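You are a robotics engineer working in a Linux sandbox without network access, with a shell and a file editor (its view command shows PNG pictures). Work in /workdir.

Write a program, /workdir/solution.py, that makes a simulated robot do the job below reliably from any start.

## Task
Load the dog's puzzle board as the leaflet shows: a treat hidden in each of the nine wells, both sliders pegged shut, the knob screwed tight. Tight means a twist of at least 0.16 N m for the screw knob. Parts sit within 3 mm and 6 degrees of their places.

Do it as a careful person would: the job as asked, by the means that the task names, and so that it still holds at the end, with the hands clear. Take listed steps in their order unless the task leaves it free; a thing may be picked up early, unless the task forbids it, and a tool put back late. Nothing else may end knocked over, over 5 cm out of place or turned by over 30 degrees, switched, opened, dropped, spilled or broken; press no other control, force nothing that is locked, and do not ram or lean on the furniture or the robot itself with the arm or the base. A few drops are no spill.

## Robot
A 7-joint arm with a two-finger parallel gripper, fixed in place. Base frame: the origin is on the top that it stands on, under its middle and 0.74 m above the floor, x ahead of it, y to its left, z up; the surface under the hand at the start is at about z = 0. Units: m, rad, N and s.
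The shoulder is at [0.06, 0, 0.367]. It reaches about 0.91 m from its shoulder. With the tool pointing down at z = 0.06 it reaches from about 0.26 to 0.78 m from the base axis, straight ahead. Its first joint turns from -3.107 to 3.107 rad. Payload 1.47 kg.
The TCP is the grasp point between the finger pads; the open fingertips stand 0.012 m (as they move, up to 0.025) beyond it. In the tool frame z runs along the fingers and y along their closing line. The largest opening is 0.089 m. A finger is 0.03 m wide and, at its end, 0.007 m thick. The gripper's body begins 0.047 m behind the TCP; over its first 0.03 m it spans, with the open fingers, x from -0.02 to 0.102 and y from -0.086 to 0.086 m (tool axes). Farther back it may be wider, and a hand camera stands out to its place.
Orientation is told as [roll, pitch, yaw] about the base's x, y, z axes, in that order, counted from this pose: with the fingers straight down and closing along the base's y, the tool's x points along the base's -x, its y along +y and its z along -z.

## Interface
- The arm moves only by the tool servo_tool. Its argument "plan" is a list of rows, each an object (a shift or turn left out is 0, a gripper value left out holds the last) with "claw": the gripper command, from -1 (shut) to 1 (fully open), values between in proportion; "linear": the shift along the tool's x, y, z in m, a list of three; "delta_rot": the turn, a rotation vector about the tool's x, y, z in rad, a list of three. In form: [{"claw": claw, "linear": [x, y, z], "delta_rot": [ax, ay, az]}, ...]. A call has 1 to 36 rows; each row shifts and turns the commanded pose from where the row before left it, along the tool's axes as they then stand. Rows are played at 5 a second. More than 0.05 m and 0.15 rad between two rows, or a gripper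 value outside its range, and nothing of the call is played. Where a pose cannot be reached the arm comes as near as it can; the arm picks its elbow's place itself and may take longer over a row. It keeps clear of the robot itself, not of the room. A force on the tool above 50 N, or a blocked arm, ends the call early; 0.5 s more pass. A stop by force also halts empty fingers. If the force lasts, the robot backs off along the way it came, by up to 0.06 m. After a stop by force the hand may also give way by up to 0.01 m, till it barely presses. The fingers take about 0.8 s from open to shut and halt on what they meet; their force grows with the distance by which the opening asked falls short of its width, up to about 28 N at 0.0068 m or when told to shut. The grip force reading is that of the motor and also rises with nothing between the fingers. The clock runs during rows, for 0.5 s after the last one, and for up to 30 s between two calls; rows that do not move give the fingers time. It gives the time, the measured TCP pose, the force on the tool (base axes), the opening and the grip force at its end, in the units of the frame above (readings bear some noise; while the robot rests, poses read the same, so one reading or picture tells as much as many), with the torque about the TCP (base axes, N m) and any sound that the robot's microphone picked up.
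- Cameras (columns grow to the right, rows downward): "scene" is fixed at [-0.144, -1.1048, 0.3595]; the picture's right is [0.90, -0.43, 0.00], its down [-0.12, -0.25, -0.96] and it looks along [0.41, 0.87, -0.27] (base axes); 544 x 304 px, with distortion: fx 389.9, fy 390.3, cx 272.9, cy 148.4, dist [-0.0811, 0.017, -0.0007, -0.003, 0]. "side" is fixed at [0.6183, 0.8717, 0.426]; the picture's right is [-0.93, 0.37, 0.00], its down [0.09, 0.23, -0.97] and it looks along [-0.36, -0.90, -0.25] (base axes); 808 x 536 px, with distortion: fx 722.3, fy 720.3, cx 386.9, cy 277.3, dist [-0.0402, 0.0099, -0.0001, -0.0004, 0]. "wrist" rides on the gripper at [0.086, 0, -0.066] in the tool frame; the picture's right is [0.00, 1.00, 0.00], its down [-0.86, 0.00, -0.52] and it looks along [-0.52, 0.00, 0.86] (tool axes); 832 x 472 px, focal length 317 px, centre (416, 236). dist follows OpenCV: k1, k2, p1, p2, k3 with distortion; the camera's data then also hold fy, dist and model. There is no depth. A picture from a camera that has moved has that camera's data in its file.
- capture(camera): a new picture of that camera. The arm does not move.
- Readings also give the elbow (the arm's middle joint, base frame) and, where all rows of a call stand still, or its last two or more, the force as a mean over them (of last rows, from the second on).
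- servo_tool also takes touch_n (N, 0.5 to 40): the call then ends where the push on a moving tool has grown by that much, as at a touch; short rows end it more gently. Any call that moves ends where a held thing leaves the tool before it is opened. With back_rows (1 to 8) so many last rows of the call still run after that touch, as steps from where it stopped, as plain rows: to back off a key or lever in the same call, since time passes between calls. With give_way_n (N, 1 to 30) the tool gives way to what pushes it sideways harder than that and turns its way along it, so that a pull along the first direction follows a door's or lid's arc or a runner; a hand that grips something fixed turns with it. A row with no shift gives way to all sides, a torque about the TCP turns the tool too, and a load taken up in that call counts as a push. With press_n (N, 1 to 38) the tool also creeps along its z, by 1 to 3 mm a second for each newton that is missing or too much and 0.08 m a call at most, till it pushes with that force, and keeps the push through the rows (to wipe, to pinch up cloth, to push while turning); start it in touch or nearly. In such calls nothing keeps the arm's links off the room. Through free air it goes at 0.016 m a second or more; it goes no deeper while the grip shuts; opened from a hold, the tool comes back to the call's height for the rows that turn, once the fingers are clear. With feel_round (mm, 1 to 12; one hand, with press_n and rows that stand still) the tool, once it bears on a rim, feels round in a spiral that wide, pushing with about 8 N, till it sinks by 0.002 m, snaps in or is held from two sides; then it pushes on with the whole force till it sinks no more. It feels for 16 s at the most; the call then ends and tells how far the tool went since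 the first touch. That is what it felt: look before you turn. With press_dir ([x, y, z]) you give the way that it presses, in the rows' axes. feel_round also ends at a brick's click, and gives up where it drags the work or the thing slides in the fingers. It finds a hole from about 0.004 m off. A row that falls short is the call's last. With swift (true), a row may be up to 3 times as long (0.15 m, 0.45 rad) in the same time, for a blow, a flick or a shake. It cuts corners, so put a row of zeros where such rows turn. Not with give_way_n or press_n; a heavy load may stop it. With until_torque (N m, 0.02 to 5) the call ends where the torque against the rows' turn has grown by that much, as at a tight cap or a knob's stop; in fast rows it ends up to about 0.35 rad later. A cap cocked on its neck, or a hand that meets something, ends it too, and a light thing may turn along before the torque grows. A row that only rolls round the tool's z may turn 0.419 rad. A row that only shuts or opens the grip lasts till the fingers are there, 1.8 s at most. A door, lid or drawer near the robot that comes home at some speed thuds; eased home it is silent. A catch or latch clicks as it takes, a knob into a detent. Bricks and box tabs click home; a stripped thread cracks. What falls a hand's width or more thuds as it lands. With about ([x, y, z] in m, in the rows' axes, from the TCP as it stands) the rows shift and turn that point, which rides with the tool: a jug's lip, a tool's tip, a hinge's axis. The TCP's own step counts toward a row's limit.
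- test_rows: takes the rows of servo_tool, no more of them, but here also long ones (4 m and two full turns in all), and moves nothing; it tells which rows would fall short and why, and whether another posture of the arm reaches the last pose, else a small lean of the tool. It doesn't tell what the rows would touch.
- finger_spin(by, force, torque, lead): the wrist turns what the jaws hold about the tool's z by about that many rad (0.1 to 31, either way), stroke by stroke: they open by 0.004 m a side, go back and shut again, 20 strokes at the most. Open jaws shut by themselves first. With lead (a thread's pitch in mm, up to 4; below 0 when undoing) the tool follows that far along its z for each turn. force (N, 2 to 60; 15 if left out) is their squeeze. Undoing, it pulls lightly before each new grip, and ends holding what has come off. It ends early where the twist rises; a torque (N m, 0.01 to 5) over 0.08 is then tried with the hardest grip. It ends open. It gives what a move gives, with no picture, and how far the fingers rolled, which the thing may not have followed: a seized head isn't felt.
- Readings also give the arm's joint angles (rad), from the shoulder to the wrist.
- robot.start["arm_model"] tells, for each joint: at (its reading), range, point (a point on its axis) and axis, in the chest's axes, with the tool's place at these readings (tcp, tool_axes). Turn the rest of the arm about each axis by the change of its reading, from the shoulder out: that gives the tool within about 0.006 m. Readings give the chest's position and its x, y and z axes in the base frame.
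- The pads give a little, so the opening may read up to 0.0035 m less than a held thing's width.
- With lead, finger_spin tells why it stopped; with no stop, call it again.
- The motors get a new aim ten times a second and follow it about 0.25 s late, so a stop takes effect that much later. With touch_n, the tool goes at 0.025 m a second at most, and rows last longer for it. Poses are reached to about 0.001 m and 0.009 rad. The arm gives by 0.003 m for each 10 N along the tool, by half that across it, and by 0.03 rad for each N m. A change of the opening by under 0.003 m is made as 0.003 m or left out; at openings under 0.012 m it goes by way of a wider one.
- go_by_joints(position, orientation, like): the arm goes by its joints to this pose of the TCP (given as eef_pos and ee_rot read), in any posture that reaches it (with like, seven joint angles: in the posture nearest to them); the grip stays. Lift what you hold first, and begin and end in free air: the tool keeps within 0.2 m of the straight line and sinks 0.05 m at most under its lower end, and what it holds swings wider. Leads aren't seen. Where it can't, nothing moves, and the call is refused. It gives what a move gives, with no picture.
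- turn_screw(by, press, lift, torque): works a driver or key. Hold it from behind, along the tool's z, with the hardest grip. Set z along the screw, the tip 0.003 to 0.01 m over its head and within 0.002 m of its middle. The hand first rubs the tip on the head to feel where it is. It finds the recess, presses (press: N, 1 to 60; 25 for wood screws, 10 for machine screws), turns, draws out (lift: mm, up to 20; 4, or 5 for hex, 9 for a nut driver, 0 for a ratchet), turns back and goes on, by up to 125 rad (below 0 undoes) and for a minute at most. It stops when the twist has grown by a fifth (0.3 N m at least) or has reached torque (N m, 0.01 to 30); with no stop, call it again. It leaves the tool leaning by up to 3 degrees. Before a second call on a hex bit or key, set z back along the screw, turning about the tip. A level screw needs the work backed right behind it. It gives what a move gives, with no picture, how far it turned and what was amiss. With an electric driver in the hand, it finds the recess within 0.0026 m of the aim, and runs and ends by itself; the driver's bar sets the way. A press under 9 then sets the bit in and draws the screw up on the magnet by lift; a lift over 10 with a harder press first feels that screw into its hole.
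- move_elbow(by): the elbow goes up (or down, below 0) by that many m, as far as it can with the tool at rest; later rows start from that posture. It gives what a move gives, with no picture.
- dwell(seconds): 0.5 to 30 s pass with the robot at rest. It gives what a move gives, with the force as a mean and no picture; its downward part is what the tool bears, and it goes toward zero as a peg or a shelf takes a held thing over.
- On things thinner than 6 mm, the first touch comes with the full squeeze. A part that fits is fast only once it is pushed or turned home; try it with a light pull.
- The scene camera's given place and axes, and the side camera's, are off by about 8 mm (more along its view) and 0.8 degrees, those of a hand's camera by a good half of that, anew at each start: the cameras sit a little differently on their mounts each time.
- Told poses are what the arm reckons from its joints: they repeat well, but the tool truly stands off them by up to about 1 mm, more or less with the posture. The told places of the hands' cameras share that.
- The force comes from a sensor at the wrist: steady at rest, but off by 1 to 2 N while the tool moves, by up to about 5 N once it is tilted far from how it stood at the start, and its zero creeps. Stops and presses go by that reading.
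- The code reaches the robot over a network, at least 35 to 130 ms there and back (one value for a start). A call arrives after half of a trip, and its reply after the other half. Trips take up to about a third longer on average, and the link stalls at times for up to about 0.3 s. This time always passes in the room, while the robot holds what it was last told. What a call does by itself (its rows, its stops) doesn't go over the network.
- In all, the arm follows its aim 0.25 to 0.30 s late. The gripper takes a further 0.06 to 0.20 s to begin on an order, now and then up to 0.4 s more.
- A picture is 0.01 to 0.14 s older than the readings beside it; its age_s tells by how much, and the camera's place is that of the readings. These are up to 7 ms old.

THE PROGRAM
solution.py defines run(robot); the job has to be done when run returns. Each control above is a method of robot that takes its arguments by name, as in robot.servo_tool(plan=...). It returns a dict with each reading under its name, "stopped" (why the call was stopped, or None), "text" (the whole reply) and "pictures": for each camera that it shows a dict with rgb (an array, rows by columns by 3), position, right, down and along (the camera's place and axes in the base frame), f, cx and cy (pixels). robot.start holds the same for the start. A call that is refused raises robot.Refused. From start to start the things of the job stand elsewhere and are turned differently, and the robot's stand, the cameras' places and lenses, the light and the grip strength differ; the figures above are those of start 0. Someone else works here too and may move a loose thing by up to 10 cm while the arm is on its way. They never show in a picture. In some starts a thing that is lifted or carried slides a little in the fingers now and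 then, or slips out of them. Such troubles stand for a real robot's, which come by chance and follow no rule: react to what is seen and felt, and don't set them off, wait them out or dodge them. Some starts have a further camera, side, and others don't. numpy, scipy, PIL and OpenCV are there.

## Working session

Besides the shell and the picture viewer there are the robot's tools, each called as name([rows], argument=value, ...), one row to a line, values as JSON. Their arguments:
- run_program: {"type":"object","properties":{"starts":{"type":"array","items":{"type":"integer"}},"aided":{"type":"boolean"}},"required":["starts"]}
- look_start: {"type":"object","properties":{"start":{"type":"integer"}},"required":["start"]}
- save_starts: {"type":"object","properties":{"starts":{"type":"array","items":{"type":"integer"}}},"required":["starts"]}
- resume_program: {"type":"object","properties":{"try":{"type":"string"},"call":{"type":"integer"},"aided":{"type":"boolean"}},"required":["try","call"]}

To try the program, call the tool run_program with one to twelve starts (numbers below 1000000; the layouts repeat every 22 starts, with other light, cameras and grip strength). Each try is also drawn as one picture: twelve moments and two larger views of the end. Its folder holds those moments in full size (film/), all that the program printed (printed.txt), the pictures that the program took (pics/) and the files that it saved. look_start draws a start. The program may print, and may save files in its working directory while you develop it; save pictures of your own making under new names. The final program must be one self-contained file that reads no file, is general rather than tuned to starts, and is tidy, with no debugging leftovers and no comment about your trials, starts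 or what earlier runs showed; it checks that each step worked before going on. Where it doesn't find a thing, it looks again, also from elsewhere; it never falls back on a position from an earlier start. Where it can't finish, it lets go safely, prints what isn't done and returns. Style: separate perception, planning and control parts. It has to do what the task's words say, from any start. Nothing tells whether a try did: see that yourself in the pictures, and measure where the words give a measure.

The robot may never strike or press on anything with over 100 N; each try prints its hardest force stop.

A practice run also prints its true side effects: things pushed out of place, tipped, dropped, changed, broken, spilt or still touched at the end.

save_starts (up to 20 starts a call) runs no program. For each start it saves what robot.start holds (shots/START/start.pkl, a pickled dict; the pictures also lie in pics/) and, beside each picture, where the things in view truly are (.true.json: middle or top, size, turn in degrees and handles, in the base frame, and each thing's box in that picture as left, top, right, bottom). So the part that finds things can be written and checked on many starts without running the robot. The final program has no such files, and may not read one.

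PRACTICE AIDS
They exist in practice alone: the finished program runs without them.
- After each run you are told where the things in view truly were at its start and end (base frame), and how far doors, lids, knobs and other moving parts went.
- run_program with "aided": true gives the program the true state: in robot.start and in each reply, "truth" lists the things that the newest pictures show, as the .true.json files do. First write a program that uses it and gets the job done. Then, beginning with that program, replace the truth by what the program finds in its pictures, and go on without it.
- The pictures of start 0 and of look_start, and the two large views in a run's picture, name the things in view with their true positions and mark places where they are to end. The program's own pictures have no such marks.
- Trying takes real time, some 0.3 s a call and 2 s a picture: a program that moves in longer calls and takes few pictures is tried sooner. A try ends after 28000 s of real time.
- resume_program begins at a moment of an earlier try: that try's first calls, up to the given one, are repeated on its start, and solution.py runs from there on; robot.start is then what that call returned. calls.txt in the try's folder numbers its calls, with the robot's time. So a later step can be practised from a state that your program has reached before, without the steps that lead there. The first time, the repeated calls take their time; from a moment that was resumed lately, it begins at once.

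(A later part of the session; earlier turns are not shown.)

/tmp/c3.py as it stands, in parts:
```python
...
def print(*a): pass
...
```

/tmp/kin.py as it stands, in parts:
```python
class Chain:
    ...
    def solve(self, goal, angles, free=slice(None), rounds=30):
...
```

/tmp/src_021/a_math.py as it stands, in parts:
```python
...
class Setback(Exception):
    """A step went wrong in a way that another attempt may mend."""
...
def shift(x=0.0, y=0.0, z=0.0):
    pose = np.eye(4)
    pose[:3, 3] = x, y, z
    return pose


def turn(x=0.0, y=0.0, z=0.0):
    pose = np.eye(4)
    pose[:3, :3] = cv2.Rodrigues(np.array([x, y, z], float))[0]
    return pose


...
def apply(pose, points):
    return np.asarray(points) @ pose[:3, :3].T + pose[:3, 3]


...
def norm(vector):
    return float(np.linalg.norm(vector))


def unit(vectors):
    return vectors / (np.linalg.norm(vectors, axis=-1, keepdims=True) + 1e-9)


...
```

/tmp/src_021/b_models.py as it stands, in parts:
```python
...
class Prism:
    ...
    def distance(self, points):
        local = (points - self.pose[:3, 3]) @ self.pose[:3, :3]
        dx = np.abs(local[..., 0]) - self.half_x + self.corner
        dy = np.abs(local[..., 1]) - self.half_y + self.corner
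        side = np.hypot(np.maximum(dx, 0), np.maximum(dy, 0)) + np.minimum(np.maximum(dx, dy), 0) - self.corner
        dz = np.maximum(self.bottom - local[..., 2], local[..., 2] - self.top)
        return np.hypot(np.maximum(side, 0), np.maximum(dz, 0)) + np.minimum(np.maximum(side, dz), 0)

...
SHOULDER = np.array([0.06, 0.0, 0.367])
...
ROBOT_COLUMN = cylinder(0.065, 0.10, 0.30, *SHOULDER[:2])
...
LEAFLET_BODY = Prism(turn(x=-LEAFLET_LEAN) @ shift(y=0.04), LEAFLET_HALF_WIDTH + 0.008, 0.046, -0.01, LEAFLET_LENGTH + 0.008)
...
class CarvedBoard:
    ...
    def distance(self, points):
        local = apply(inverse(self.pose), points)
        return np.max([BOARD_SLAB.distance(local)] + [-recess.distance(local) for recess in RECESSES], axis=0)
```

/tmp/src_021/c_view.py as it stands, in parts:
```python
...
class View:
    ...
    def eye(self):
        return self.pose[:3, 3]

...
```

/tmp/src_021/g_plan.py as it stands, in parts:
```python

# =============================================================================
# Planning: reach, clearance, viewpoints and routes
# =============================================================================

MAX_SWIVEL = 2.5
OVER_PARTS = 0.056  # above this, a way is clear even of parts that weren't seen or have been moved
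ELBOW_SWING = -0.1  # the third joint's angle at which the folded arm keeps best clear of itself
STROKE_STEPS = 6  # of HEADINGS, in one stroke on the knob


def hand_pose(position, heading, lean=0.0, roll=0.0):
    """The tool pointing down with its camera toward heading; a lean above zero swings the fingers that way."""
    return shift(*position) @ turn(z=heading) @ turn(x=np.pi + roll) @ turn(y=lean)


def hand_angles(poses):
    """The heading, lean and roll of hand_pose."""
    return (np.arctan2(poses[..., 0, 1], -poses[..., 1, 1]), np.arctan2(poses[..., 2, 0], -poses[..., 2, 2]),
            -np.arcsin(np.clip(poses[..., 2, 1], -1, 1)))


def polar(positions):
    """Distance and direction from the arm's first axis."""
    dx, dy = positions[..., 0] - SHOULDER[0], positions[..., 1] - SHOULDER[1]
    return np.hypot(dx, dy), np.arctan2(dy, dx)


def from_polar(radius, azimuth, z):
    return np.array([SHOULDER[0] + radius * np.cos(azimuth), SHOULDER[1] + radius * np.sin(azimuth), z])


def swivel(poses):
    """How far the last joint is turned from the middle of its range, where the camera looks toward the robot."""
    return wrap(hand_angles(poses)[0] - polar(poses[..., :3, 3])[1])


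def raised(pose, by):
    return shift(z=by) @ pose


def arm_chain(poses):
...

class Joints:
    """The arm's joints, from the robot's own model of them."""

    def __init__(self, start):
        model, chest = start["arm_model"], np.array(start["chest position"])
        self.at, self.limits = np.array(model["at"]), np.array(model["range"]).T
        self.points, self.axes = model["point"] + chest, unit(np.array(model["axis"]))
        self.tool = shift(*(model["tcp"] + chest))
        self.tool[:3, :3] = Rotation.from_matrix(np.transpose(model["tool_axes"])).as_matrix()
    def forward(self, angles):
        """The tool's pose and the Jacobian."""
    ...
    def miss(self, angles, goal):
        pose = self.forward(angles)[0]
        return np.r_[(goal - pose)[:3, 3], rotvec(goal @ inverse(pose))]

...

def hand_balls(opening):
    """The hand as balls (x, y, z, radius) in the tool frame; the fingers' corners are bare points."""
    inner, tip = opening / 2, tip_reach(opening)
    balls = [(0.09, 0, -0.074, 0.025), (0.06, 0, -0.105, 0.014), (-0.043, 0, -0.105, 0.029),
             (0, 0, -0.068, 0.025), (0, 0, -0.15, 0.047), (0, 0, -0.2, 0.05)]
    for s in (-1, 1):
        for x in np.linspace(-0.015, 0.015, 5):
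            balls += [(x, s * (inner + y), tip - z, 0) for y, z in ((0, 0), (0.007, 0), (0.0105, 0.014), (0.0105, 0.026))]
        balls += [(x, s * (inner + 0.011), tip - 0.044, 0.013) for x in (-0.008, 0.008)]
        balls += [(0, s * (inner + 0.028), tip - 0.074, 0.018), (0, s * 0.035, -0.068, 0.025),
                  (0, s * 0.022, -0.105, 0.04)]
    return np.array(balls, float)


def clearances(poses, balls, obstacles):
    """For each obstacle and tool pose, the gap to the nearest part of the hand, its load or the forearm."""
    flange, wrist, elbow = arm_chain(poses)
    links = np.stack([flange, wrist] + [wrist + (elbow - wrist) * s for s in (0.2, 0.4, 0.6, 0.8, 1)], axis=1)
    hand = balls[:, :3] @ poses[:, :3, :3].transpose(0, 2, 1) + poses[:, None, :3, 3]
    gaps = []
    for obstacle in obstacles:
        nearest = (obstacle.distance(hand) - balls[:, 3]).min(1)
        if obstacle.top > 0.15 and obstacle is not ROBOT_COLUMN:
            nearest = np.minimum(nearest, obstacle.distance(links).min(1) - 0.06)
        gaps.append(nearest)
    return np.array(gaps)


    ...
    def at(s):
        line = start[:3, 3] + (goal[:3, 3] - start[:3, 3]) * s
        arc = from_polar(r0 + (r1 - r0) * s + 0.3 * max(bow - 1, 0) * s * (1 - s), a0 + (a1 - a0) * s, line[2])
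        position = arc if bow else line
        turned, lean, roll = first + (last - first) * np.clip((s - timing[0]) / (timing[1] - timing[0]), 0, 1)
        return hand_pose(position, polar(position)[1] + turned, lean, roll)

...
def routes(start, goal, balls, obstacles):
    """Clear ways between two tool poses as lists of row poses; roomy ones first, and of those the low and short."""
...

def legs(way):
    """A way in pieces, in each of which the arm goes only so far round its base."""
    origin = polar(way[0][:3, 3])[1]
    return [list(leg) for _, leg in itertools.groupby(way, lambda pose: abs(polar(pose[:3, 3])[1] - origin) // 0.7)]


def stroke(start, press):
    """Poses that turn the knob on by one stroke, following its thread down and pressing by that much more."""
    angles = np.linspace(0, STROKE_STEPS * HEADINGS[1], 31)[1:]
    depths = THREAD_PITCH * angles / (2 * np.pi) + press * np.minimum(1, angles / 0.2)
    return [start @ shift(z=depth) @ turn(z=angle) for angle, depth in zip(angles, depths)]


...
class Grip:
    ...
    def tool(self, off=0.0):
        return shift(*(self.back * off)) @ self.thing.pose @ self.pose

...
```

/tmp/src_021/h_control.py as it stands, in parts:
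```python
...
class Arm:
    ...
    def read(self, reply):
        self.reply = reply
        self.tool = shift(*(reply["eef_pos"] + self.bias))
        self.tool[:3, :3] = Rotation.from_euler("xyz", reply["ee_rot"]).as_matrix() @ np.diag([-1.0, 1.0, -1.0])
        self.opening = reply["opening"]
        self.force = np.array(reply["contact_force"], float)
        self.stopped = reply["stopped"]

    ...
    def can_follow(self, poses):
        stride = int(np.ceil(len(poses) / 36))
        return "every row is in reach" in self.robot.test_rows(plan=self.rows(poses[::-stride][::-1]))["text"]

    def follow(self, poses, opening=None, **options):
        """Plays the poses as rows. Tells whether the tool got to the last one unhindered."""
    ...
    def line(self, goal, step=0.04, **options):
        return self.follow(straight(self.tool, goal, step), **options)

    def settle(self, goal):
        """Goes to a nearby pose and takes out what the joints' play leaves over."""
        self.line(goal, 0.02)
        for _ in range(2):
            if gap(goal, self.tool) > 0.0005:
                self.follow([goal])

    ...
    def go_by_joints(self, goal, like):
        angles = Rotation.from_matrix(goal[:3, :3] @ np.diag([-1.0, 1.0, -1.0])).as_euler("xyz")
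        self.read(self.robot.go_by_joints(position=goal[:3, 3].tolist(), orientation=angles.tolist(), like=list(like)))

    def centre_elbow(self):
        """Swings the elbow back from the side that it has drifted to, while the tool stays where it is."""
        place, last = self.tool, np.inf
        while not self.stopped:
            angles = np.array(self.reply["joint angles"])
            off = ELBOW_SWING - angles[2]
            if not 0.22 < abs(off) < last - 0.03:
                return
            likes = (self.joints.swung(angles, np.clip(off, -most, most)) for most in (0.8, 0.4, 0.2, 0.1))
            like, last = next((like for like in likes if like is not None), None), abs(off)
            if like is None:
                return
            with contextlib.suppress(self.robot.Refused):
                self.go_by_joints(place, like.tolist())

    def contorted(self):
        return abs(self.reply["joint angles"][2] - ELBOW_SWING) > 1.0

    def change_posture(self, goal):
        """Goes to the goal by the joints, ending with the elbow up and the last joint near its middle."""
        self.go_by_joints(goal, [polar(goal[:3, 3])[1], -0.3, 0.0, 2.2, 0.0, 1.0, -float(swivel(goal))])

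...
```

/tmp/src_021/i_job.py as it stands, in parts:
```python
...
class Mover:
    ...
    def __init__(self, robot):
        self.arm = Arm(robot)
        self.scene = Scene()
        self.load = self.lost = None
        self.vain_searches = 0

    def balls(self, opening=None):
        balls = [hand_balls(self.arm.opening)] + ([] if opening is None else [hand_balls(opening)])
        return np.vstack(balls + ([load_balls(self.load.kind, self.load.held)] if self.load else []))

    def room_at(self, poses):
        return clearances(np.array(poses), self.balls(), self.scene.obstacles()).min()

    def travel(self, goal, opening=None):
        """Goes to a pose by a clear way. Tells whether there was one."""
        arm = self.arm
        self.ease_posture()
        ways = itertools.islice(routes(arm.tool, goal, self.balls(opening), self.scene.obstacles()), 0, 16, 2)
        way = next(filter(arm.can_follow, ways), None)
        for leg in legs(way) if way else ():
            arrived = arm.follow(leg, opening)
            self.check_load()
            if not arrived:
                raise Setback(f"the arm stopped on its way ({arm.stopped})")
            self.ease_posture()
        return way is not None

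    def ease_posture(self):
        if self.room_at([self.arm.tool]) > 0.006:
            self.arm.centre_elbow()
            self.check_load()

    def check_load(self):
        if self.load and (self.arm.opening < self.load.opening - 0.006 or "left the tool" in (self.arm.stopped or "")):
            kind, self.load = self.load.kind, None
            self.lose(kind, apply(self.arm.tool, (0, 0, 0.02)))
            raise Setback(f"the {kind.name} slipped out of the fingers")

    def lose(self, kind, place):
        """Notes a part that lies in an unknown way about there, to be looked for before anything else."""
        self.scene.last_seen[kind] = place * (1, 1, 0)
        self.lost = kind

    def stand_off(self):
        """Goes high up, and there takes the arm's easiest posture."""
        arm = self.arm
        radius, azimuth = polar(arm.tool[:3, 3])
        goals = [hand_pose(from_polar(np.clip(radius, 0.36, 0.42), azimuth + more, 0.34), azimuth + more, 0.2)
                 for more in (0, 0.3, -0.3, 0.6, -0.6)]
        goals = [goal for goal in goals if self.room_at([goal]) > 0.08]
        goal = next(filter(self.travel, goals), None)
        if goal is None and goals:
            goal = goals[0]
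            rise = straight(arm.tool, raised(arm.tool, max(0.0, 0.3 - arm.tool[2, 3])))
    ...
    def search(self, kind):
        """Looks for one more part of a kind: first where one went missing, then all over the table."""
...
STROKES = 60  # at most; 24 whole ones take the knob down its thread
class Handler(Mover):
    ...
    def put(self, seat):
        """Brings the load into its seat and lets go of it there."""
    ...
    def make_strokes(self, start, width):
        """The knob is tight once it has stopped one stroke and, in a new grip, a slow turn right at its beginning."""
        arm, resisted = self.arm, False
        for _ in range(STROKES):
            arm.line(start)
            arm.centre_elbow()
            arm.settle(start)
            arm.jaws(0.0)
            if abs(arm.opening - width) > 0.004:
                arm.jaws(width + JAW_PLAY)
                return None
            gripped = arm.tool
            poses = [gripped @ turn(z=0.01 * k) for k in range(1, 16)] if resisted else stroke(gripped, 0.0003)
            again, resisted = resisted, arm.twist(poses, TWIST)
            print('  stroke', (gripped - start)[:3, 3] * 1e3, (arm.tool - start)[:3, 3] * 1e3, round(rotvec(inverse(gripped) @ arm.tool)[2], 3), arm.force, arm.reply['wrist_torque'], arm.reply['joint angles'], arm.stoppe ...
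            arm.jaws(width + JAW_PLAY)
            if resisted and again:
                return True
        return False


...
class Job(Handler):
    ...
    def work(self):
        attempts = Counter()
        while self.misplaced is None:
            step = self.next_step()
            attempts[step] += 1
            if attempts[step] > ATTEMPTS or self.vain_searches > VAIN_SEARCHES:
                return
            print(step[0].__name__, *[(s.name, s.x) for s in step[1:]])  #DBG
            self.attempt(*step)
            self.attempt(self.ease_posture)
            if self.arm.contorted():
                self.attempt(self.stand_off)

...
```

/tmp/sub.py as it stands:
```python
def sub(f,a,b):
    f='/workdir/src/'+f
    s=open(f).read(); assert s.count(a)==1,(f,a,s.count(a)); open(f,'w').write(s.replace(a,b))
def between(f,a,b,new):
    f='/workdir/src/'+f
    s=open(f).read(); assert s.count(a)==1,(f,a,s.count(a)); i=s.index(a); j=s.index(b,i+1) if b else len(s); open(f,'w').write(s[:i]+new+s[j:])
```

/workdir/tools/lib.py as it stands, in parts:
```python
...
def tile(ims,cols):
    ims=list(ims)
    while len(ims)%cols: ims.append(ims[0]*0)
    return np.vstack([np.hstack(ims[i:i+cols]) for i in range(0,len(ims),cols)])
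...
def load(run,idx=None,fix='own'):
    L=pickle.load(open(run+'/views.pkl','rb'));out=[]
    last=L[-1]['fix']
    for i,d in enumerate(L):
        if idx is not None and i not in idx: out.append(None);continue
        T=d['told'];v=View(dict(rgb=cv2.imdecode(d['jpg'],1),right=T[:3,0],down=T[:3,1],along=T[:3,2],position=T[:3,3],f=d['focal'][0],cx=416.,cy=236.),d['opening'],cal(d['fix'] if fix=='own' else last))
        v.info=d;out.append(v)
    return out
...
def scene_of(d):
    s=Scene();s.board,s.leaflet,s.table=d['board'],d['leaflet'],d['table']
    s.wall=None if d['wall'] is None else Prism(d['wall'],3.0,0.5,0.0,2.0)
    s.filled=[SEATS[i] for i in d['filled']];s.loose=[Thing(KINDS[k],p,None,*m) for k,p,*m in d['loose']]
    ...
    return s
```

```bash
cd /workdir && cat > /tmp/k.py <<'E'
exec(open('/workdir/tools/lib.py').read())
np.set_printoptions(precision=3)
J=Joints(pickle.load(open('/workdir/shots/0/start.pkl','rb')))
def pts(q):
    pose, points = np.eye(4), []
    for point, axis, change in zip(J.points, J.axes, q - J.at):
        points.append(apply(pose, point)); pose = pose @ shift(*point) @ turn(*(axis * change)) @ shift(*-point)
    return np.array(points)
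for r,n,q in (('021_start117',848,[1.033, 0.815, -1.201, 2.775, 1.148, 0.258, 0.62]),('021_start117',866,[1.042, 0.784, -1.325, 2.793, 0.599, 0.613, 1.684]),('021_start124',299,[-0.044, 1.602, -1.386, 1.401, 0.791, 1.539, 1.808])):
    S=pickle.load(open(f'/workdir/runs/{r}/states.pkl','rb'))[n]; s=scene_of(S); P=pts(np.array(q)); del S
    print(r,P[[2,3,4]].round(3).tolist(),'wall',s.wall.distance(P[[2,3,4]]),'leaflet',LEAFLET_BODY.at(s.leaflet).distance(P[[2,3,4]]))
def walk(q,sign,n=40,h=0.15):
    goal=J.forward(q)[0]; d=np.array([0,0,sign,0,0,0,0.]); out=[]
    for _ in range(n):
        v=np.linalg.svd(J.forward(q)[1])[2][-1]; d=v*np.sign(v@d); q=q+h*d
        for _ in range(3):
            jac=J.forward(q)[1]; q=q+jac.T@np.linalg.solve(jac@jac.T+1e-6*np.eye(6),J.miss(q,goal))
        out.append(q)
    return np.array(out)
q=np.array([0.766,-0.101,-0.674,3.147,-0.712,0.101,-0.258])
print(walk(q,-1,24)[::2]);print(walk(q,1,30)[::2])
E
python /tmp/k.py; python - <<'E'
import json,glob,numpy as np
for k in range(22):
    f=glob.glob(f'/workdir/shots/{k}/pics/*scene.true.json')+glob.glob(f'/workdir/shots/{k}/*scene.true.json')
    if not f: print(k,None); continue
    t=json.load(open(f[0])); t=t if isinstance(t,list) else t.get('things',t)
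    b=[x for x in t if 'board' in x.get('name','')]
    if b: m=b[0].get('middle'); print(k,m,round(float(np.hypot(m[0]-.06,m[1])),3),end=' | ')
E
```

```text
021_start117 [[0.169, 0.183, 0.568], [0.218, 0.169, 0.554], [0.29, -0.065, 0.303]] wall [-0.025 -0.011  0.223] leaflet [0.304 0.289 0.162]
021_start117 [[0.164, 0.179, 0.575], [0.213, 0.161, 0.566], [0.283, -0.084, 0.324]] wall [-0.021 -0.003  0.242] leaflet [0.31  0.298 0.189]
021_start124 [[0.353, -0.013, 0.358], [0.35, -0.064, 0.348], [0.468, -0.389, 0.285]] wall [0.184 0.236 0.56 ] leaflet [0.132 0.17  0.412]
[[ 0.849 -0.103 -0.776  3.141 -0.771  0.108 -0.219]
 [ 1.019 -0.113 -0.982  3.127 -0.882  0.126 -0.144]
 [ 1.188 -0.134 -1.185  3.112 -0.995  0.152 -0.066]
 [ 1.342 -0.178 -1.376  3.093 -1.124  0.198  0.024]
 [ 1.446 -0.275 -1.525  3.07  -1.276  0.291  0.125]
 [ 1.474 -0.441 -1.604  3.052 -1.413  0.45   0.201]
 [ 1.461 -0.639 -1.645  3.044 -1.511  0.642  0.234]
 [ 1.434 -0.845 -1.676  3.043 -1.586  0.843  0.239]
 [ 1.402 -1.051 -1.709  3.046 -1.652  1.045  0.229]
 [ 1.364 -1.256 -1.747  3.051 -1.716  1.246  0.206]
 [ 1.318 -1.458 -1.794  3.059 -1.783  1.444  0.174]
 [ 1.262 -1.653 -1.854  3.069 -1.858  1.637  0.13 ]]
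[[ 0.686 -0.1   -0.573  3.153 -0.649  0.094 -0.3  ]
 [ 0.544 -0.101 -0.377  3.166 -0.501  0.083 -0.394]
 [ 0.437 -0.105 -0.201  3.177 -0.318  0.075 -0.507]
 [ 0.369 -0.109 -0.048  3.184 -0.106  0.071 -0.636]
 [ 0.317 -0.109  0.093  3.183  0.116  0.071 -0.769]
 [ 0.247 -0.106  0.247  3.177  0.327  0.075 -0.896]
 [ 0.138 -0.102  0.425  3.166  0.508  0.084 -1.008]
 [-0.005 -0.102  0.62   3.153  0.655  0.095 -1.103]
 [-0.167 -0.106  0.824  3.14   0.779  0.109 -1.184]
 [-0.335 -0.118  1.028  3.126  0.893  0.128 -1.262]
 [-0.501 -0.142  1.229  3.11   1.012  0.157 -1.343]
 [-0.646 -0.193  1.414  3.09   1.148  0.208 -1.438]
 [-0.735 -0.303  1.549  3.067  1.303  0.314 -1.539]
 [-0.75  -0.478  1.617  3.051  1.433  0.483 -1.607]
 [-0.732 -0.679  1.653  3.044  1.526  0.677 -1.634]]Traceback (most recent call last):
  File "<stdin>", line 7, in <module>
TypeError: 'NoneType' object is not subscriptable
```

```bash
cd /workdir && sed -n '/^def is_table/,$p' src/d_board.py; grep -h "seat bar" runs/02[01]_*/log.txt | awk '{gsub(/[][]/," "); print $5,$7,$8}' | sort -k3 -g | awk '{printf "%s/%s/%s  ",$1,$2,$3}'; echo; for k in block cup peg knob; do echo $k; grep -h "seat $k" runs/02[01]_*/log.txt | awk '{gsub(/[][]/," "); print $5,$6,$7}' | sort -g | head -22 | awk '{printf "%s/%s/%s  ",$1,$2,$3}'; echo; done
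```

```text
def is_table(view):
    return view.tinted((190, 235), (0.13, 1))


def is_wood(view):
    return view.tinted((18, 56), (0.22, 0.7), 50)


def guess_boards(view, cell=0.005):
    """Poses where a wooden rectangle of the board's size lies on the blue table, the likeliest first."""
    wood, grid = top_view(view, is_wood(view), BOARD_TOP, cell)
    table, _ = top_view(view, is_table(view), BOARD_TOP, cell)
    known, _ = top_view(view, np.ones(view.shape), BOARD_TOP, cell)
    span = np.arange(-46, 47) * cell
    patch = np.stack([*np.meshgrid(span, span), np.zeros((len(span), len(span)))], -1)
    guesses = []
    for yaw in np.arange(0, np.pi, np.pi / 45):
        outside = (np.abs(apply(turn(z=-yaw), patch))[..., :2] - BOARD_HALF).max(-1)
        core, border = (outside < 0).astype(np.float32), ((outside > 0) & (outside < 0.03)).astype(np.float32)
        score = (cv2.filter2D(1.5 * wood - 0.5 * known - table, -1, core / core.sum(), borderType=cv2.BORDER_CONSTANT)
                 + cv2.filter2D(table - 1.5 * wood, -1, border / border.sum(), borderType=cv2.BORDER_CONSTANT))
        best = np.unravel_index(score.argmax(), score.shape)
        guesses.append((float(score[best]), flat_pose(*grid[best][:2], 0, yaw)))
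    guesses.sort(key=lambda g: -g[0])
    return [pose for score, pose in guesses[:3] if score > 0.45]


def find_board(view, expected=None, hide=lambda board: None):
    """The board's pose from a view of the hand's camera, or None. hide(board) masks what covers it."""
    if expected is not None:
        for reaches in ((6, 3, 2), (20, 12, 6, 3, 2)):
            board, agreement = fit_board(view, expected, hide(expected), reaches)
            if agreement > 0.72:
                return board
    guesses = [pose @ turn(z=flip) for pose in guess_boards(view) for flip in (0, np.pi)]
    guesses = [pose for pose in guesses if expected is None or pose[:3, 0] @ expected[:3, 0] > 0]
    fits = [fit_board(view, pose, hide(pose), (14, 10, 6, 3, 2)) for pose in guesses]
    board, agreement = max(fits, key=lambda fit: fit[1], default=(None, 0))
    if agreement < 0.72 or expected is None and agreement < fit_board(view, board @ turn(z=np.pi), None, (2,))[1] + 0.1:
        return None
    return board


def is_paper(view):
    pale = (view.sat < 0.24) & ~is_table(view) & (view.val > 0.45 * np.percentile(view.val, 97))
    return cv2.morphologyEx(pale.astype(np.uint8), cv2.MORPH_CLOSE, np.ones((15, 15), np.uint8)) > 0


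def find_leaflet(views, board):
    """The pose of the middle of the leaflet's foot, or None. Its face leans back toward its y."""
    across, along = (a.ravel() for a in np.meshgrid(np.linspace(-0.95, 0.95, 9), np.linspace(0.04, 0.96, 6)))
    edge = np.linspace(0.05, 0.95, 9)
    around = np.vstack([np.c_[2 * edge - 1, 0 * edge + z] for z in (-0.04, 1.04)]
                       + [np.c_[0 * edge + x, edge] for x in (-1.05, 1.05)])
    flat = np.vstack([np.c_[across, along], around]) * (LEAFLET_HALF_WIDTH, LEAFLET_LENGTH)
    points = apply(turn(x=-LEAFLET_LEAN), np.c_[flat[:, 0], 0 * flat[:, 0], flat[:, 1]])
    on_face = np.arange(len(points)) < len(across)
    papers = [is_paper(view) for view in views]

    def scores(trials):
        poses = np.array([board @ flat_pose(x, y, 0, yaw) for x, y, yaw in trials])
        world = points @ poses[:, :3, :3].transpose(0, 2, 1) + poses[:, None, :3, 3]
        total = np.zeros(len(poses))
        for view, paper in zip(views, papers):
            pixels = view.project(world)
            seen, white = view.inside(pixels) & ~view.lookup(view.fingers, pixels), view.lookup(paper, pixels)
            total += (seen * np.where(on_face, np.where(white, 1, -1), np.where(white, -1, 0))).sum(1)
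        return total

    best, value = np.array([0.0, 0.24, 0.0]), 0
    for span, counts in (((0.36, 0.18, 0.8), (19, 13, 13)), ((0.05, 0.04, 0.16), (9, 9, 9)), ((0.015, 0.012, 0.04), (7, 7, 7))):
        trials = best + np.array(list(itertools.product(*(np.linspace(-s, s, n) for s, n in zip(span, counts)))))
        total = scores(trials)
        best, value = trials[total >= total.max()].mean(0), total.max()
    return board @ flat_pose(best[0], best[1], 0, best[2]) if value > 0.4 * len(across) else None


def find_table(views, cell=0.01):
    """The outline of the table as far as it was seen, and those points of it that lie on a true edge."""
    maps = [(top_view(v, is_table(v), 0, cell), top_view(v, np.ones(v.shape), 0, cell)[0]) for v in views]
    grid = maps[0][0][1]
    blue, seen = sum(m[0][0] for m in maps) > 0, sum(m[1] for m in maps) > 0
    solid = cv2.morphologyEx(blue.astype(np.uint8), cv2.MORPH_OPEN, np.ones((5, 5), np.uint8))
    count, labels, stats, _ = cv2.connectedComponentsWithStats(solid)
    if count < 2:
        raise Setback("no table in sight")
    areas = stats[1:, cv2.CC_STAT_AREA]
    table = np.isin(labels, 1 + np.flatnonzero(areas > 0.25 * areas.max()))
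    outline = cv2.convexHull(grid[table][:, :2].astype(np.float32))[:, 0].astype(float)
    surrounded = cv2.erode(seen.astype(np.uint8), np.ones((7, 7), np.uint8)) > 0
    border = grid[table & surrounded][:, :2]
    return outline, border[polygon_distance(border, outline) > -cell]


def find_wall(outline, border, board):
    """The wall along the table's edge behind the board as an obstacle, or None if that edge wasn't seen."""
    best, wall = 15, None
    for yaw in yaw_of(board) + np.linspace(-0.6, 0.6, 49):
        back = np.array([-np.sin(yaw), np.cos(yaw)])
        depth = (outline @ back).max()
        count = (border @ back > depth - 0.012).sum()
        if count > best:
            best, wall = count, Prism(flat_pose(*(back * (depth + 0.5)), 0, yaw), 3.0, 0.5, 0.0, 2.0)
    return wall
0.92/1./-0.37  0.99/1./-0.36  0.83/0.99/-0.34  1./1./-0.27  0.92/0.96/-0.13  0.89/1./-0.07  0.97/1./-0.04  0.89/1./-0.01  0./0./0.  0./0./0.  0./0./0.  0./0./0.  0./0./0.  0./0./0.  0./0.04/0.  0./0.04/0.  0./0.05/0.  0./0.05/0.  0./0.05/0.  0./0.05/0.  0./0.06/0.  0./0.07/0.  0./0.08/0.  0./0.08/0.  0./0.08/0.  0./0.08/0.  0./0.09/0.  0./0.09/0.  0./0.1/0.  0./0.1/0.  0./0.1/0.  0./0.1/0.  0./0.1/0.  0./0.13/0.  0./0.29/-0.  0./0.33/-0.  0./0.34/-0.  0./0.42/0.  0./0.43/-0.  0./0.44/-0.  0./0.52/0.  0.99/1./0.01  0.91/1./0.02  0.93/1./0.03  0.94/1./0.08  0.98/1./0.09  0.99/1./0.11  0.89/1./0.13  0.89/0.99/0.14  0.91/1./0.14  0.87/1./0.15  0.89/1./0.17  0.13/0.05/0.24  0.84/1./0.27  0.68/0.97/0.29  0.9/1./0.29  0.93/0.88/0.32  0.9/0.99/0.38  0.9/1./0.42  0.94/0.96/0.43  0.97/1./0.44  0.9/1./0.46  0.98/1./0.46  0.63/1./0.5  0.86/1./0.5  0.81/1./0.62  0.89/0.55/0.64  0.96/0.98/0.68  0.15/0.06/0.69  0.53/0.17/0.72  0.99/1./0.81  0.88/1./0.85  0.85/1./0.87  0.88/1./0.9  0.9/1./0.9  0.95/1./0.9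  0.09/0.05/1.02  0.13/0.05/1.05  0.91/1./1.09  0.23/0.03/1.31  0.26/0.04/1.63  0.32/0./1.78  0.24/0.03/2.25  0.42/0.1/2.32  0.2/0.09/2.64  0.17/0.08/2.72  0.19/0.09/2.89  0.35/0.02/2.94  0.19/0.11/3.04  0.42/0.08/3.74  0.26/0.05/3.8  0.28/0.1/3.82  0.36/0.07/3.88  0.31/0.1/3.99  0.32/0.11/4.2  0.4/0./4.8  0.43/0./4.86  
block
0./0.36/0.  0./0.78/0.  0./1./0.  0./1./0.  0./1./0.  0.21/1./0.64  0.42/1./0.97  0.43/1./0.97  0.51/1./0.78  0.54/1./0.76  0.58/1./0.76  0.71/1./0.98  0.8/1./0.75  0.8/1./0.99  0.83/1./0.86  0.84/1./1.  0.85/1./0.98  0.86/1./0.98  0.87/1./1.  0.88/1./0.99  0.91/1./0.75  0.91/1./0.99  
cup
0./0.28/0.  0./0.49/0.  0./0.59/0.  0.74/1./0.97  0.8/0.98/0.97  0.8/1./0.94  0.8/1./0.95  0.82/1./0.94  0.82/1./0.94  0.83/1./0.93  0.83/1./0.95  0.84/1./0.93  0.84/1./0.95  0.84/1./0.95  0.85/1./0.95  0.85/1./0.95  0.85/1./0.95  0.85/1./0.96  0.86/1./0.92  0.86/1./0.94  0.86/1./0.94  0.86/1./0.94  
peg
0./0./0.  0./0./0.  0./0./0.  0./0./0.  0./0./0.  0./0.23/0.  0./0.25/0.  0./0.29/0.  0./0.38/0.  0./0.54/0.  0./0.9/0.  0./1./0.  0./1./0.  0./1./0.  0.69/1./0.91  0.72/1./0.75  0.73/1./0.9  0.75/1./0.97  0.75/1./1.  0.79/1./1.  0.8/0.98/0.95  0.8/1./1.  
knob
0.35/1./0.76  0.48/1./0.79  0.65/1./0.76  0.86/1./0.8  0.89/1./0.85  0.93/1./0.84  0.93/1./0.86  0.94/1./0.78  0.95/1./0.79  0.95/1./0.83  0.96/1./0.77  0.96/1./0.77  0.96/1./0.8  0.96/1./0.82  0.96/1./0.82  0.96/1./0.83  0.96/1./0.85  0.97/1./0.81  0.97/1./0.81  0.97/1./0.82  0.97/1./0.82  0.98/1./0.78  
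```

```bash
cd /workdir && python - <<'E'
exec(open('/tmp/sub.py').read())
between('g_plan.py','class Joints:','def hand_balls','')
sub('g_plan.py','''ELBOW_SWING = -0.1  # the third joint's angle at which the folded arm keeps best clear of itself
''','''LINK_RADIUS = 0.06
''')
sub('g_plan.py','''        if obstacle.top > 0.15 and obstacle is not ROBOT_COLUMN:
            nearest = np.minimum(nearest, obstacle.distance(links).min(1) - 0.06)
''','''        if is_tall(obstacle):
            nearest = np.minimum(nearest, obstacle.distance(links).min(1) - LINK_RADIUS)
''')
sub('g_plan.py','''def clearances(poses''','''def is_tall(obstacle):
    """Whether the arm's links may meet it."""
    return obstacle.top > 0.15 and obstacle is not ROBOT_COLUMN


def clearances(poses''')
between('g_plan.py','def legs(way):','def stroke(start','')
sub('g_plan.py','''# =============================================================================
# Planning: grips
''','''# =============================================================================
# Planning: the arm's posture
# =============================================================================

ELBOW_SWING = -0.1  # the third joint's angle at which the folded arm keeps best clear of itself
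JOINT_MARGINS = np.array([0.2, 0.2, 0.2, 0.05, 0.2, 0.2, 0.2])
TOO_AWKWARD = 8.0  # about that of a joint at its limit or a link at an obstacle
LOOKAHEAD = 3  # rows


class Joints:
    """The arm's joints, from the robot's own model of them. A posture is a set of their angles."""

    def __init__(self, start):
        model, chest = start["arm_model"], np.array(start["chest position"])
        self.at, self.limits = np.array(model["at"]), np.array(model["range"]).T
        self.points, self.axes = model["point"] + chest, unit(np.array(model["axis"]))
        self.tool = shift(*(model["tcp"] + chest))
        self.tool[:3, :3] = Rotation.from_matrix(np.transpose(model["tool_axes"])).as_matrix()

    def forward(self, posture):
        """The tool's pose, and for each joint a point on its axis and that axis."""
        turns = Rotation.from_rotvec(self.axes * (posture - self.at)[:, None]).as_matrix()
        frames = np.tile(np.eye(4), (len(turns), 1, 1))
        frames[:, :3, :3], frames[:, :3, 3] = turns, self.points - np.einsum("jab,jb->ja", turns, self.points)
        frames = np.array(list(itertools.accumulate(frames, np.matmul)))
        points, axes = (np.einsum("jab,jb->ja", frames[:, :3, :3], local) for local in (self.points, self.axes))
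        return frames[-1] @ self.tool, points + frames[:, :3, 3], axes

    def miss(self, posture, goal):
        """The shift and turn that the tool lacks to a pose, and the Jacobian."""
        pose, points, axes = self.forward(posture)
        lack = np.r_[(goal - pose)[:3, 3], cv2.Rodrigues(goal[:3, :3] @ pose[:3, :3].T)[0][:, 0]]
        return lack, np.vstack([np.cross(axes, pose[:3, 3] - points).T, axes.T])

    def track(self, posture, poses):
        """The postures in which the servo gets to these poses: it moves the joints as little as it can."""
        for pose in poses:
            for _ in range(20):
                lack, jac = self.miss(posture, pose)
                step = jac.T @ np.linalg.solve(jac @ jac.T + 1e-5 * np.eye(6), lack)
                posture = posture + step * min(1, 0.06 / (np.abs(step).max() + 1e-9))
                if norm(step) < 0.01:
                    break
            yield posture

    def swing(self, posture, side):
        """Postures, step by step, in which the elbow swings to one side while the tool stays put."""
        place, way = self.forward(posture)[0], side * np.eye(len(posture))[2]
        for _ in range(30):
            idle = np.linalg.svd(self.miss(posture, place)[1])[2][-1]
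            way = idle * np.sign(idle @ way)
            posture = next(self.track(posture + 0.15 * way, [place]))
            yield posture

    def wander(self, first, last):
        """How far the fingers stray while the joints go evenly between two postures with the same tool pose."""
        lack = self.miss((first + last) / 2, self.forward(first)[0])[0]
        return norm(lack[:3]) + 0.08 * norm(lack[3:])

    def awkwardness(self, posture, obstacles):
        """0 with the elbow up; it grows toward the joints' limits, the robot's body and tall obstacles."""
        _, points, axes = self.forward(posture)
        links = np.vstack([points[1:3].mean(0), points[2:4], points[4] - np.outer((0, 0.11, 0.23, 0.34), axes[4])])
        free = min((o.distance(links).min() for o in obstacles if is_tall(o)), default=1.0) - LINK_RADIUS
        room = np.r_[np.minimum(posture - self.limits[0], self.limits[1] - posture) / JOINT_MARGINS, free / 0.04]
        crossed = max(0, posture[2] - 0.3) * np.clip((posture[3] - 2.75) / 0.2, 0, 1)
        return ((posture[2] - ELBOW_SWING) ** 2 + 6 * (np.maximum(0, 1 - room) ** 2).sum() + 40 * crossed ** 2
                + 2 * max(0, abs(posture[4]) - 1.6) ** 2)

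    def best_swing(self, posture, ahead, obstacles):
        """The postures through which to swing the elbow so that it stands easiest here and at the poses ahead."""
        def worst(start):
            return max(self.awkwardness(p, obstacles) for p in [start, *self.track(start, ahead)])

        best, least = [], worst(posture) - 0.05
        limit = max(TOO_AWKWARD, self.awkwardness(posture, obstacles) + 0.5)
        for side in (1, -1) if least > 0 else ():
            path = []
            for step in self.swing(posture, side):
                path, cost = path + [step], self.awkwardness(step, obstacles)
                if cost > limit:
                    break
                if cost < least and worst(step) < least:
                    best, least = path, worst(step)
        return best

    def leg(self, posture, way, obstacles):
        """As much of a way as goes without a new swing: its last posture, its length and its worst awkwardness."""
        costs = []
        for step in self.track(posture, way):
            cost = self.awkwardness(step, obstacles)
            if len(costs) >= LOOKAHEAD and cost > max(costs[:LOOKAHEAD]) + 0.3:
                break
            posture, costs = step, costs + [cost]
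        return posture, len(costs), max(costs)

    def rehearse(self, posture, way, obstacles):
        """The worst awkwardness on a way, if the elbow is swung anew before each leg of it."""
        worst = 0.0
        while way:
            posture = [posture, *self.best_swing(posture, way[:LOOKAHEAD], obstacles)][-1]
            posture, length, cost = self.leg(posture, way, obstacles)
            way, worst = way[length:], max(worst, cost)
        return worst


# =============================================================================
# Planning: grips
''')
between('h_control.py','    def centre_elbow(self):','    def change_posture','''    def swing_elbow(self, postures, leeway):
        """Goes through postures that have the tool where it is, in hops in which it strays no farther than leeway."""
        place = self.tool
        while postures:
            hop = max(1, len(list(itertools.takewhile(lambda p: self.joints.wander(self.posture, p) < leeway, postures))))
            if not self.hop(place, postures[hop - 1]):
                return
            postures = postures[hop:]

    def hop(self, goal, posture):
        """Goes by the joints, if the robot will. Tells whether it got there."""
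        try:
            self.go_by_joints(goal, posture.tolist())
        except self.robot.Refused:
            return False
        return not self.stopped

''')
sub('h_control.py','''        self.opening = reply["opening"]
''','''        self.posture = np.array(reply["joint angles"], float)
        self.opening = reply["opening"]
''')
between('i_job.py','    def travel(self, goal','    def check_load','''    def travel(self, goal, opening=None):
        """Goes to a pose by a clear way. Tells whether there was one."""
        arm, obstacles = self.arm, self.scene.obstacles()
        limit = max(TOO_AWKWARD, arm.joints.awkwardness(arm.posture, obstacles) + 0.5)
        way = self.best_way(goal, opening, limit)
        if way is None:
            return False
        while way:
            self.ease_posture(way[:LOOKAHEAD])
            _, length, cost = arm.joints.leg(arm.posture, way, obstacles)
            if cost > limit:
                raise Setback("the arm can't go on from this posture")
            self.go_along(way[:length], opening)
            way = way[length:]
        self.ease_posture()
        return True

    def best_way(self, goal, opening, limit):
        """The first clear way on which the arm stands easily, else the least awkward one within the limit, or None."""
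        arm, obstacles, others = self.arm, self.scene.obstacles(), []
        for way in itertools.islice(routes(arm.tool, goal, self.balls(opening), obstacles), 0, 20, 2):
            cost = arm.joints.rehearse(arm.posture, way, obstacles)
            if cost < 1.5 and arm.can_follow(way):
                return way
            others.append((cost, way))
        others = [way for cost, way in sorted(others, key=lambda other: other[0]) if cost < limit]
        return next((way for way in others if arm.can_follow(way)), None)

    def go_along(self, poses, opening):
        """Follows poses through free air; an arm that is stopped on the way goes back along it."""
        arm, passed = self.arm, [self.arm.tool] + poses
        arrived, reason = arm.follow(poses, opening), arm.stopped
        self.check_load()
        if not arrived:
            reached = int(np.argmin([np.abs(pose - arm.tool).sum() for pose in passed]))
            arm.follow(passed[:max(reached, 1)][::-1])
            self.check_load()
            self.stuck = True
            raise Setback(f"the arm stopped on its way ({reason})")

    def ease_posture(self, ahead=()):
        """Swings the elbow to where it suits the tool's pose and those ahead, if the hand has room to sway a little."""
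        arm, room = self.arm, self.room_at([self.arm.tool])
        if room > 0.006:
            arm.swing_elbow(arm.joints.best_swing(arm.posture, ahead, self.scene.obstacles()), min(room / 2, 0.012))
            self.check_load()

''')
sub('i_job.py','''        self.vain_searches = 0

''','''        self.vain_searches, self.stuck = 0, False

''')
sub('i_job.py','''        arm = self.arm
        radius, azimuth = polar(arm.tool[:3, 3])
        goals = [''','''        arm, self.stuck = self.arm, False
        radius, azimuth = polar(arm.tool[:3, 3])
        goals = [''')
sub('i_job.py','''            if self.arm.contorted():
''','''            if self.stuck or self.arm.joints.awkwardness(self.arm.posture, self.scene.obstacles()) > 3:
''')
sub('i_job.py','''        arm, resisted = self.arm, False
        for _ in range(STROKES):
            arm.line(start)
            arm.centre_elbow()
            arm.settle(start)
''','''        arm, posture, resisted = self.arm, self.arm.posture, False
        for _ in range(STROKES):
            arm.hop(start, posture)
            arm.settle(start)
''')
E
cat > /tmp/k2.py <<'E'
exec(open('/workdir/tools/lib.py').read())
np.set_printoptions(precision=2)
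J=Joints(pickle.load(open('/workdir/shots/0/start.pkl','rb')))
def pose_of(p,r):
    T=shift(*p);T[:3,:3]=Rotation.from_euler('xyz',r).as_matrix()@np.diag([-1.,1,-1]);return T
for r,n,q,g,o in (('021_start117',847,[-0.7,0.429,0.023,2.197,0.337,0.354,-0.862],([0.1381,-0.1858,0.0613],[0,0.786,-0.307]),0.05),
   ('021_start124',298,[-0.3875,1.3625,0.029,0.874,0.895,0.217,-1.095],([0.3037,-0.4593,0.0979],[-0.003,0.791,-0.024]),0.03),
   ('021_start130',333,[-0.956,0.443,-0.154,2.32,0.168,0.394,-0.251],([0.243,0.0695,0.1078],[0,0,-2.07]),0.03)):
    S=pickle.load(open(f'/workdir/runs/{r}/states.pkl','rb'))[n]; s=scene_of(S); ob=s.obstacles(); q=np.array(q); del S
    print(r)
    for way in itertools.islice(routes(J.forward(q)[0],pose_of(*g),hand_balls(o),ob),0,12,2):
        t=time.time(); c=J.rehearse(q,way,ob); t=time.time()-t
        raw=list(J.track(q,way))
        print(len(way),'rehearsed %.2f (%.2fs)'%(c,t),'raw %.1f'%max(J.awkwardness(p,ob) for p in raw),raw[-1])
    way=next(routes(J.forward(q)[0],pose_of(*g),hand_balls(o),ob)); p=q
    while way:
        sw=J.best_swing(p,way[:3],ob); p0=[p,*sw][-1]; p,l,c=J.leg(p0,way,ob); way=way[l:]; print('   swing',len(sw),p0,'leg',l,p,round(c,2))
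    print('   end',[p,*J.best_swing(p,(),ob)][-1])
E
python /tmp/k2.py
```

```text
021_start117
30 rehearsed 1.82 (0.17s) raw 137.6 [ 0.68  1.31 -1.14  2.53  0.94  1.27  1.93]
30 rehearsed 0.27 (0.19s) raw 113.0 [ 0.67  1.3  -1.13  2.53  0.94  1.26  1.94]
30 rehearsed 0.29 (0.12s) raw 69.8 [ 0.64  1.24 -1.12  2.54  0.89  1.21  1.97]
33 rehearsed 1.82 (0.23s) raw 1.8 [-1.27  1.04  0.62  2.16  2.27 -1.18  0.43]
36 rehearsed 0.31 (0.11s) raw 67.8 [ 0.63  1.21 -1.11  2.54  0.87  1.19  1.99]
36 rehearsed 0.31 (0.11s) raw 65.8 [ 0.63  1.21 -1.11  2.54  0.87  1.19  1.99]
   swing 0 [-0.7   0.43  0.02  2.2   0.34  0.35 -0.86] leg 9 [ 0.12  0.3  -0.56  2.7   0.9  -0.18 -0.09] 0.21
   swing 8 [-0.27  0.3  -0.11  2.56  1.51 -0.27 -0.71] leg 5 [-0.22  0.41 -0.03  2.52  1.96 -0.57 -0.41] 0.26
   swing 4 [-0.6   0.43  0.36  2.54  1.81 -0.7  -0.3 ] leg 5 [-0.63  0.57  0.34  2.38  2.2  -0.91 -0.1 ] 0.91
   swing 4 [-0.98  0.68  0.71  2.41  2.01 -1.09  0.06] leg 5 [-1.1   0.77  0.61  2.27  2.32 -1.16  0.22] 1.56
   swing 3 [-1.32  0.91  0.86  2.3   2.17 -1.32  0.38] leg 6 [-1.35  1.09  0.71  2.17  2.2  -1.24  0.5 ] 1.82
   end [-1.35  1.09  0.71  2.17  2.2  -1.24  0.5 ]
021_start124
27 rehearsed 0.28 (0.12s) raw 22.7 [-0.04  1.61 -1.39  1.4   0.8   1.54  1.8 ]
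27 rehearsed 0.28 (0.11s) raw 5.2 [-0.04  1.61 -1.39  1.4   0.79  1.54  1.81]
27 rehearsed 0.30 (0.09s) raw 1.6 [-0.05  1.58 -1.36  1.4   0.77  1.53  1.82]
30 rehearsed 0.12 (0.13s) raw 24.0 [-0.04  1.61 -1.39  1.4   0.79  1.54  1.81]
30 rehearsed 0.31 (0.11s) raw 3.8 [-0.04  1.6  -1.38  1.4   0.79  1.54  1.81]
30 rehearsed 0.31 (0.09s) raw 1.6 [-0.05  1.58 -1.36  1.4   0.76  1.52  1.82]
   swing 0 [-0.39  1.36  0.03  0.87  0.9   0.22 -1.09] leg 9 [ 0.15  1.17 -0.63  1.55  1.31 -0.05 -0.36] 0.28
   swing 29 [-0.41  0.91 -0.17  1.53 -1.66  0.2   2.06] leg 18 [-0.69  0.93 -0.21  1.44 -0.4   1.37  2.5 ] 0.01
   end [-0.69  0.93 -0.21  1.44 -0.4   1.37  2.5 ]
021_start130
19 rehearsed 1.32 (0.09s) raw 17.7 [ 0.18 -0.36  0.37  3.19  0.42  0.31 -0.95]
21 rehearsed 1.33 (0.07s) raw 19.8 [ 0.23 -0.36  0.27  3.2   0.32  0.3  -0.89]
23 rehearsed 1.44 (0.09s) raw 18.1 [ 0.15 -0.36  0.42  3.19  0.48  0.32 -0.98]
23 rehearsed 1.53 (0.09s) raw 20.1 [ 0.21 -0.36  0.31  3.2   0.36  0.31 -0.92]
25 rehearsed 1.48 (0.07s) raw 21.7 [ 0.25 -0.36  0.23  3.2   0.27  0.3  -0.87]
25 rehearsed 1.58 (0.13s) raw 17.5 [ 0.13 -0.37  0.46  3.19  0.52  0.32 -1.01]
   swing 0 [-0.96  0.44 -0.15  2.32  0.17  0.39 -0.25] leg 14 [-0.36 -0.1   0.33  2.97  0.12  0.27 -0.62] 0.23
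   swing 8 [ 0.4  -0.11 -0.52  2.96 -0.2   0.28 -0.41] leg 3 [ 0.47 -0.26 -0.38  3.12 -0.35  0.29 -0.44] 0.2
   swing 10 [ 1.13 -0.49 -1.28  3.04 -1.11  0.53  0.06] leg 2 [ 1.11 -0.57 -1.2   3.12 -1.16  0.58 -0.01] 1.32
   end [ 1.11 -0.57 -1.2   3.12 -1.16  0.58 -0.01]
```

```bash
cd /workdir && python - <<'E'
exec(open('/tmp/sub.py').read())
between('i_job.py','    def best_way(self','    def go_along','''    def best_way(self, goal, opening, limit):
        """The first clear way on which the arm stands easily, else a more awkward one within the limit, or None."""
        arm, obstacles, others = self.arm, self.scene.obstacles(), []
        for way in itertools.islice(routes(arm.tool, goal, self.balls(opening), obstacles), 0, 20, 2):
            cost = arm.joints.rehearse(arm.posture, way, obstacles)
            if cost < 0.6 and arm.can_follow(way):
                return way
            if 0.6 <= cost < limit:
                others.append((cost + 0.1 * len(others), way))
        return next((way for _, way in sorted(others, key=lambda other: other[0]) if arm.can_follow(way)), None)

''')
E
cat > /tmp/k3.py <<'E'
exec(open('/workdir/tools/lib.py').read())
import re
np.set_printoptions(precision=2)
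J=Joints(pickle.load(open('/workdir/shots/0/start.pkl','rb')))
for r in sorted(glob.glob('/workdir/runs/02[01]_*')):
    S=pickle.load(open(r+'/states.pkl','rb')); d=S[max(S)]; d['over']=[]; s=scene_of(d); del S
    out=[]
    for l in open(r+'/trace.txt'):
        m=re.search(r'joint angles: \[([^\]]*)\]',l)
        if not m: continue
        q=np.array([float(x) for x in m.group(1).split(',')]); _,points,axes=J.forward(q)
        links = np.vstack([points[1:3].mean(0), points[2:4], points[4] - np.outer((0, 0.11, 0.23, 0.34), axes[4])])
        out.append((int(l.split()[0]),s.wall.distance(links).min()-.06 if s.wall else 9,LEAFLET_BODY.at(s.leaflet).distance(links).min()-.06 if s.leaflet is not None else 9,q[2]))
    o=np.array(out); g=o[abs(o[:,3]+.1)<0.5]
    print(r[-12:],'wall from shoulder %.3f'%(s.wall.distance(SHOULDER[None])[0] if s.wall else 9),'min free wall %.3f (%d) centred %.3f  leaflet %.3f (%d) centred %.3f'%(o[:,1].min(),o[o[:,1].argmin(),0],g[:,1].min(),o[:,2].min(),o[o[:,2].argmin(),0],g[:,2].min()))
E
python /tmp/k3.py
```

```text
020_start110 wall from shoulder 0.650 min free wall 0.245 (1) centred 0.266  leaflet 0.173 (444) centred 0.173
020_start111 wall from shoulder 0.661 min free wall 0.243 (299) centred 0.243  leaflet 0.174 (306) centred 0.174
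020_start113 wall from shoulder 0.659 min free wall 0.236 (339) centred 0.236  leaflet 0.156 (338) centred 0.156
020_start115 wall from shoulder 0.664 min free wall 0.257 (1) centred 0.257  leaflet 0.136 (578) centred 0.136
020_start117 wall from shoulder 0.158 min free wall -0.042 (2) centred -0.042  leaflet 0.071 (405) centred 0.071
020_start118 wall from shoulder 0.656 min free wall 0.292 (110) centred 0.292  leaflet 0.215 (110) centred 0.215
020_start119 wall from shoulder 0.682 min free wall 0.227 (1) centred 0.227  leaflet 0.091 (259) centred 0.091
020_start122 wall from shoulder 0.661 min free wall 0.257 (205) centred 0.257  leaflet 0.191 (205) centred 0.191
020_start124 wall from shoulder 0.172 min free wall 0.007 (5) centred 0.007  leaflet 0.069 (378) centred 0.069
020_start126 wall from shoulder 0.672 min free wall 0.273 (1) centred 0.284  leaflet 0.136 (309) centred 0.136
020_start127 wall from shoulder 0.664 min free wall 0.236 (667) centred 0.236  leaflet 0.146 (668) centred 0.146
020_start128 wall from shoulder 0.654 min free wall 0.219 (546) centred 0.219  leaflet 0.155 (550) centred 0.155
021_start110 wall from shoulder 0.650 min free wall 0.246 (1) centred 0.264  leaflet 0.171 (540) centred 0.171
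021_start111 wall from shoulder 0.661 min free wall 0.241 (373) centred 0.241  leaflet 0.120 (597) centred 0.120
021_start112 wall from shoulder 0.653 min free wall 0.217 (601) centred 0.217  leaflet 0.132 (602) centred 0.132
021_start114 wall from shoulder 0.650 min free wall 0.196 (553) centred 0.196  leaflet 0.170 (230) centred 0.170
021_start117 wall from shoulder 0.158 min free wall -0.087 (860) centred -0.042  leaflet 0.074 (1218) centred 0.074
021_start118 wall from shoulder 0.656 min free wall 0.265 (708) centred 0.265  leaflet 0.156 (724) centred 0.156
021_start120 wall from shoulder 0.662 min free wall 0.225 (594) centred 0.225  leaflet 0.130 (594) centred 0.130
021_start123 wall from shoulder 0.669 min free wall 0.255 (327) centred 0.255  leaflet 0.194 (591) centred 0.194
021_start124 wall from shoulder 0.172 min free wall 0.007 (5) centred 0.007  leaflet 0.072 (299) centred 0.097
021_start129 wall from shoulder 0.657 min free wall 0.239 (540) centred 0.239  leaflet 0.139 (558) centred 0.139
021_start130 wall from shoulder 0.664 min free wall 0.269 (1) centred 0.304  leaflet 0.176 (694) centred 0.176
021_start131 wall from shoulder 0.683 min free wall 0.226 (222) centred 0.226  leaflet 0.164 (599) centred 0.164
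```

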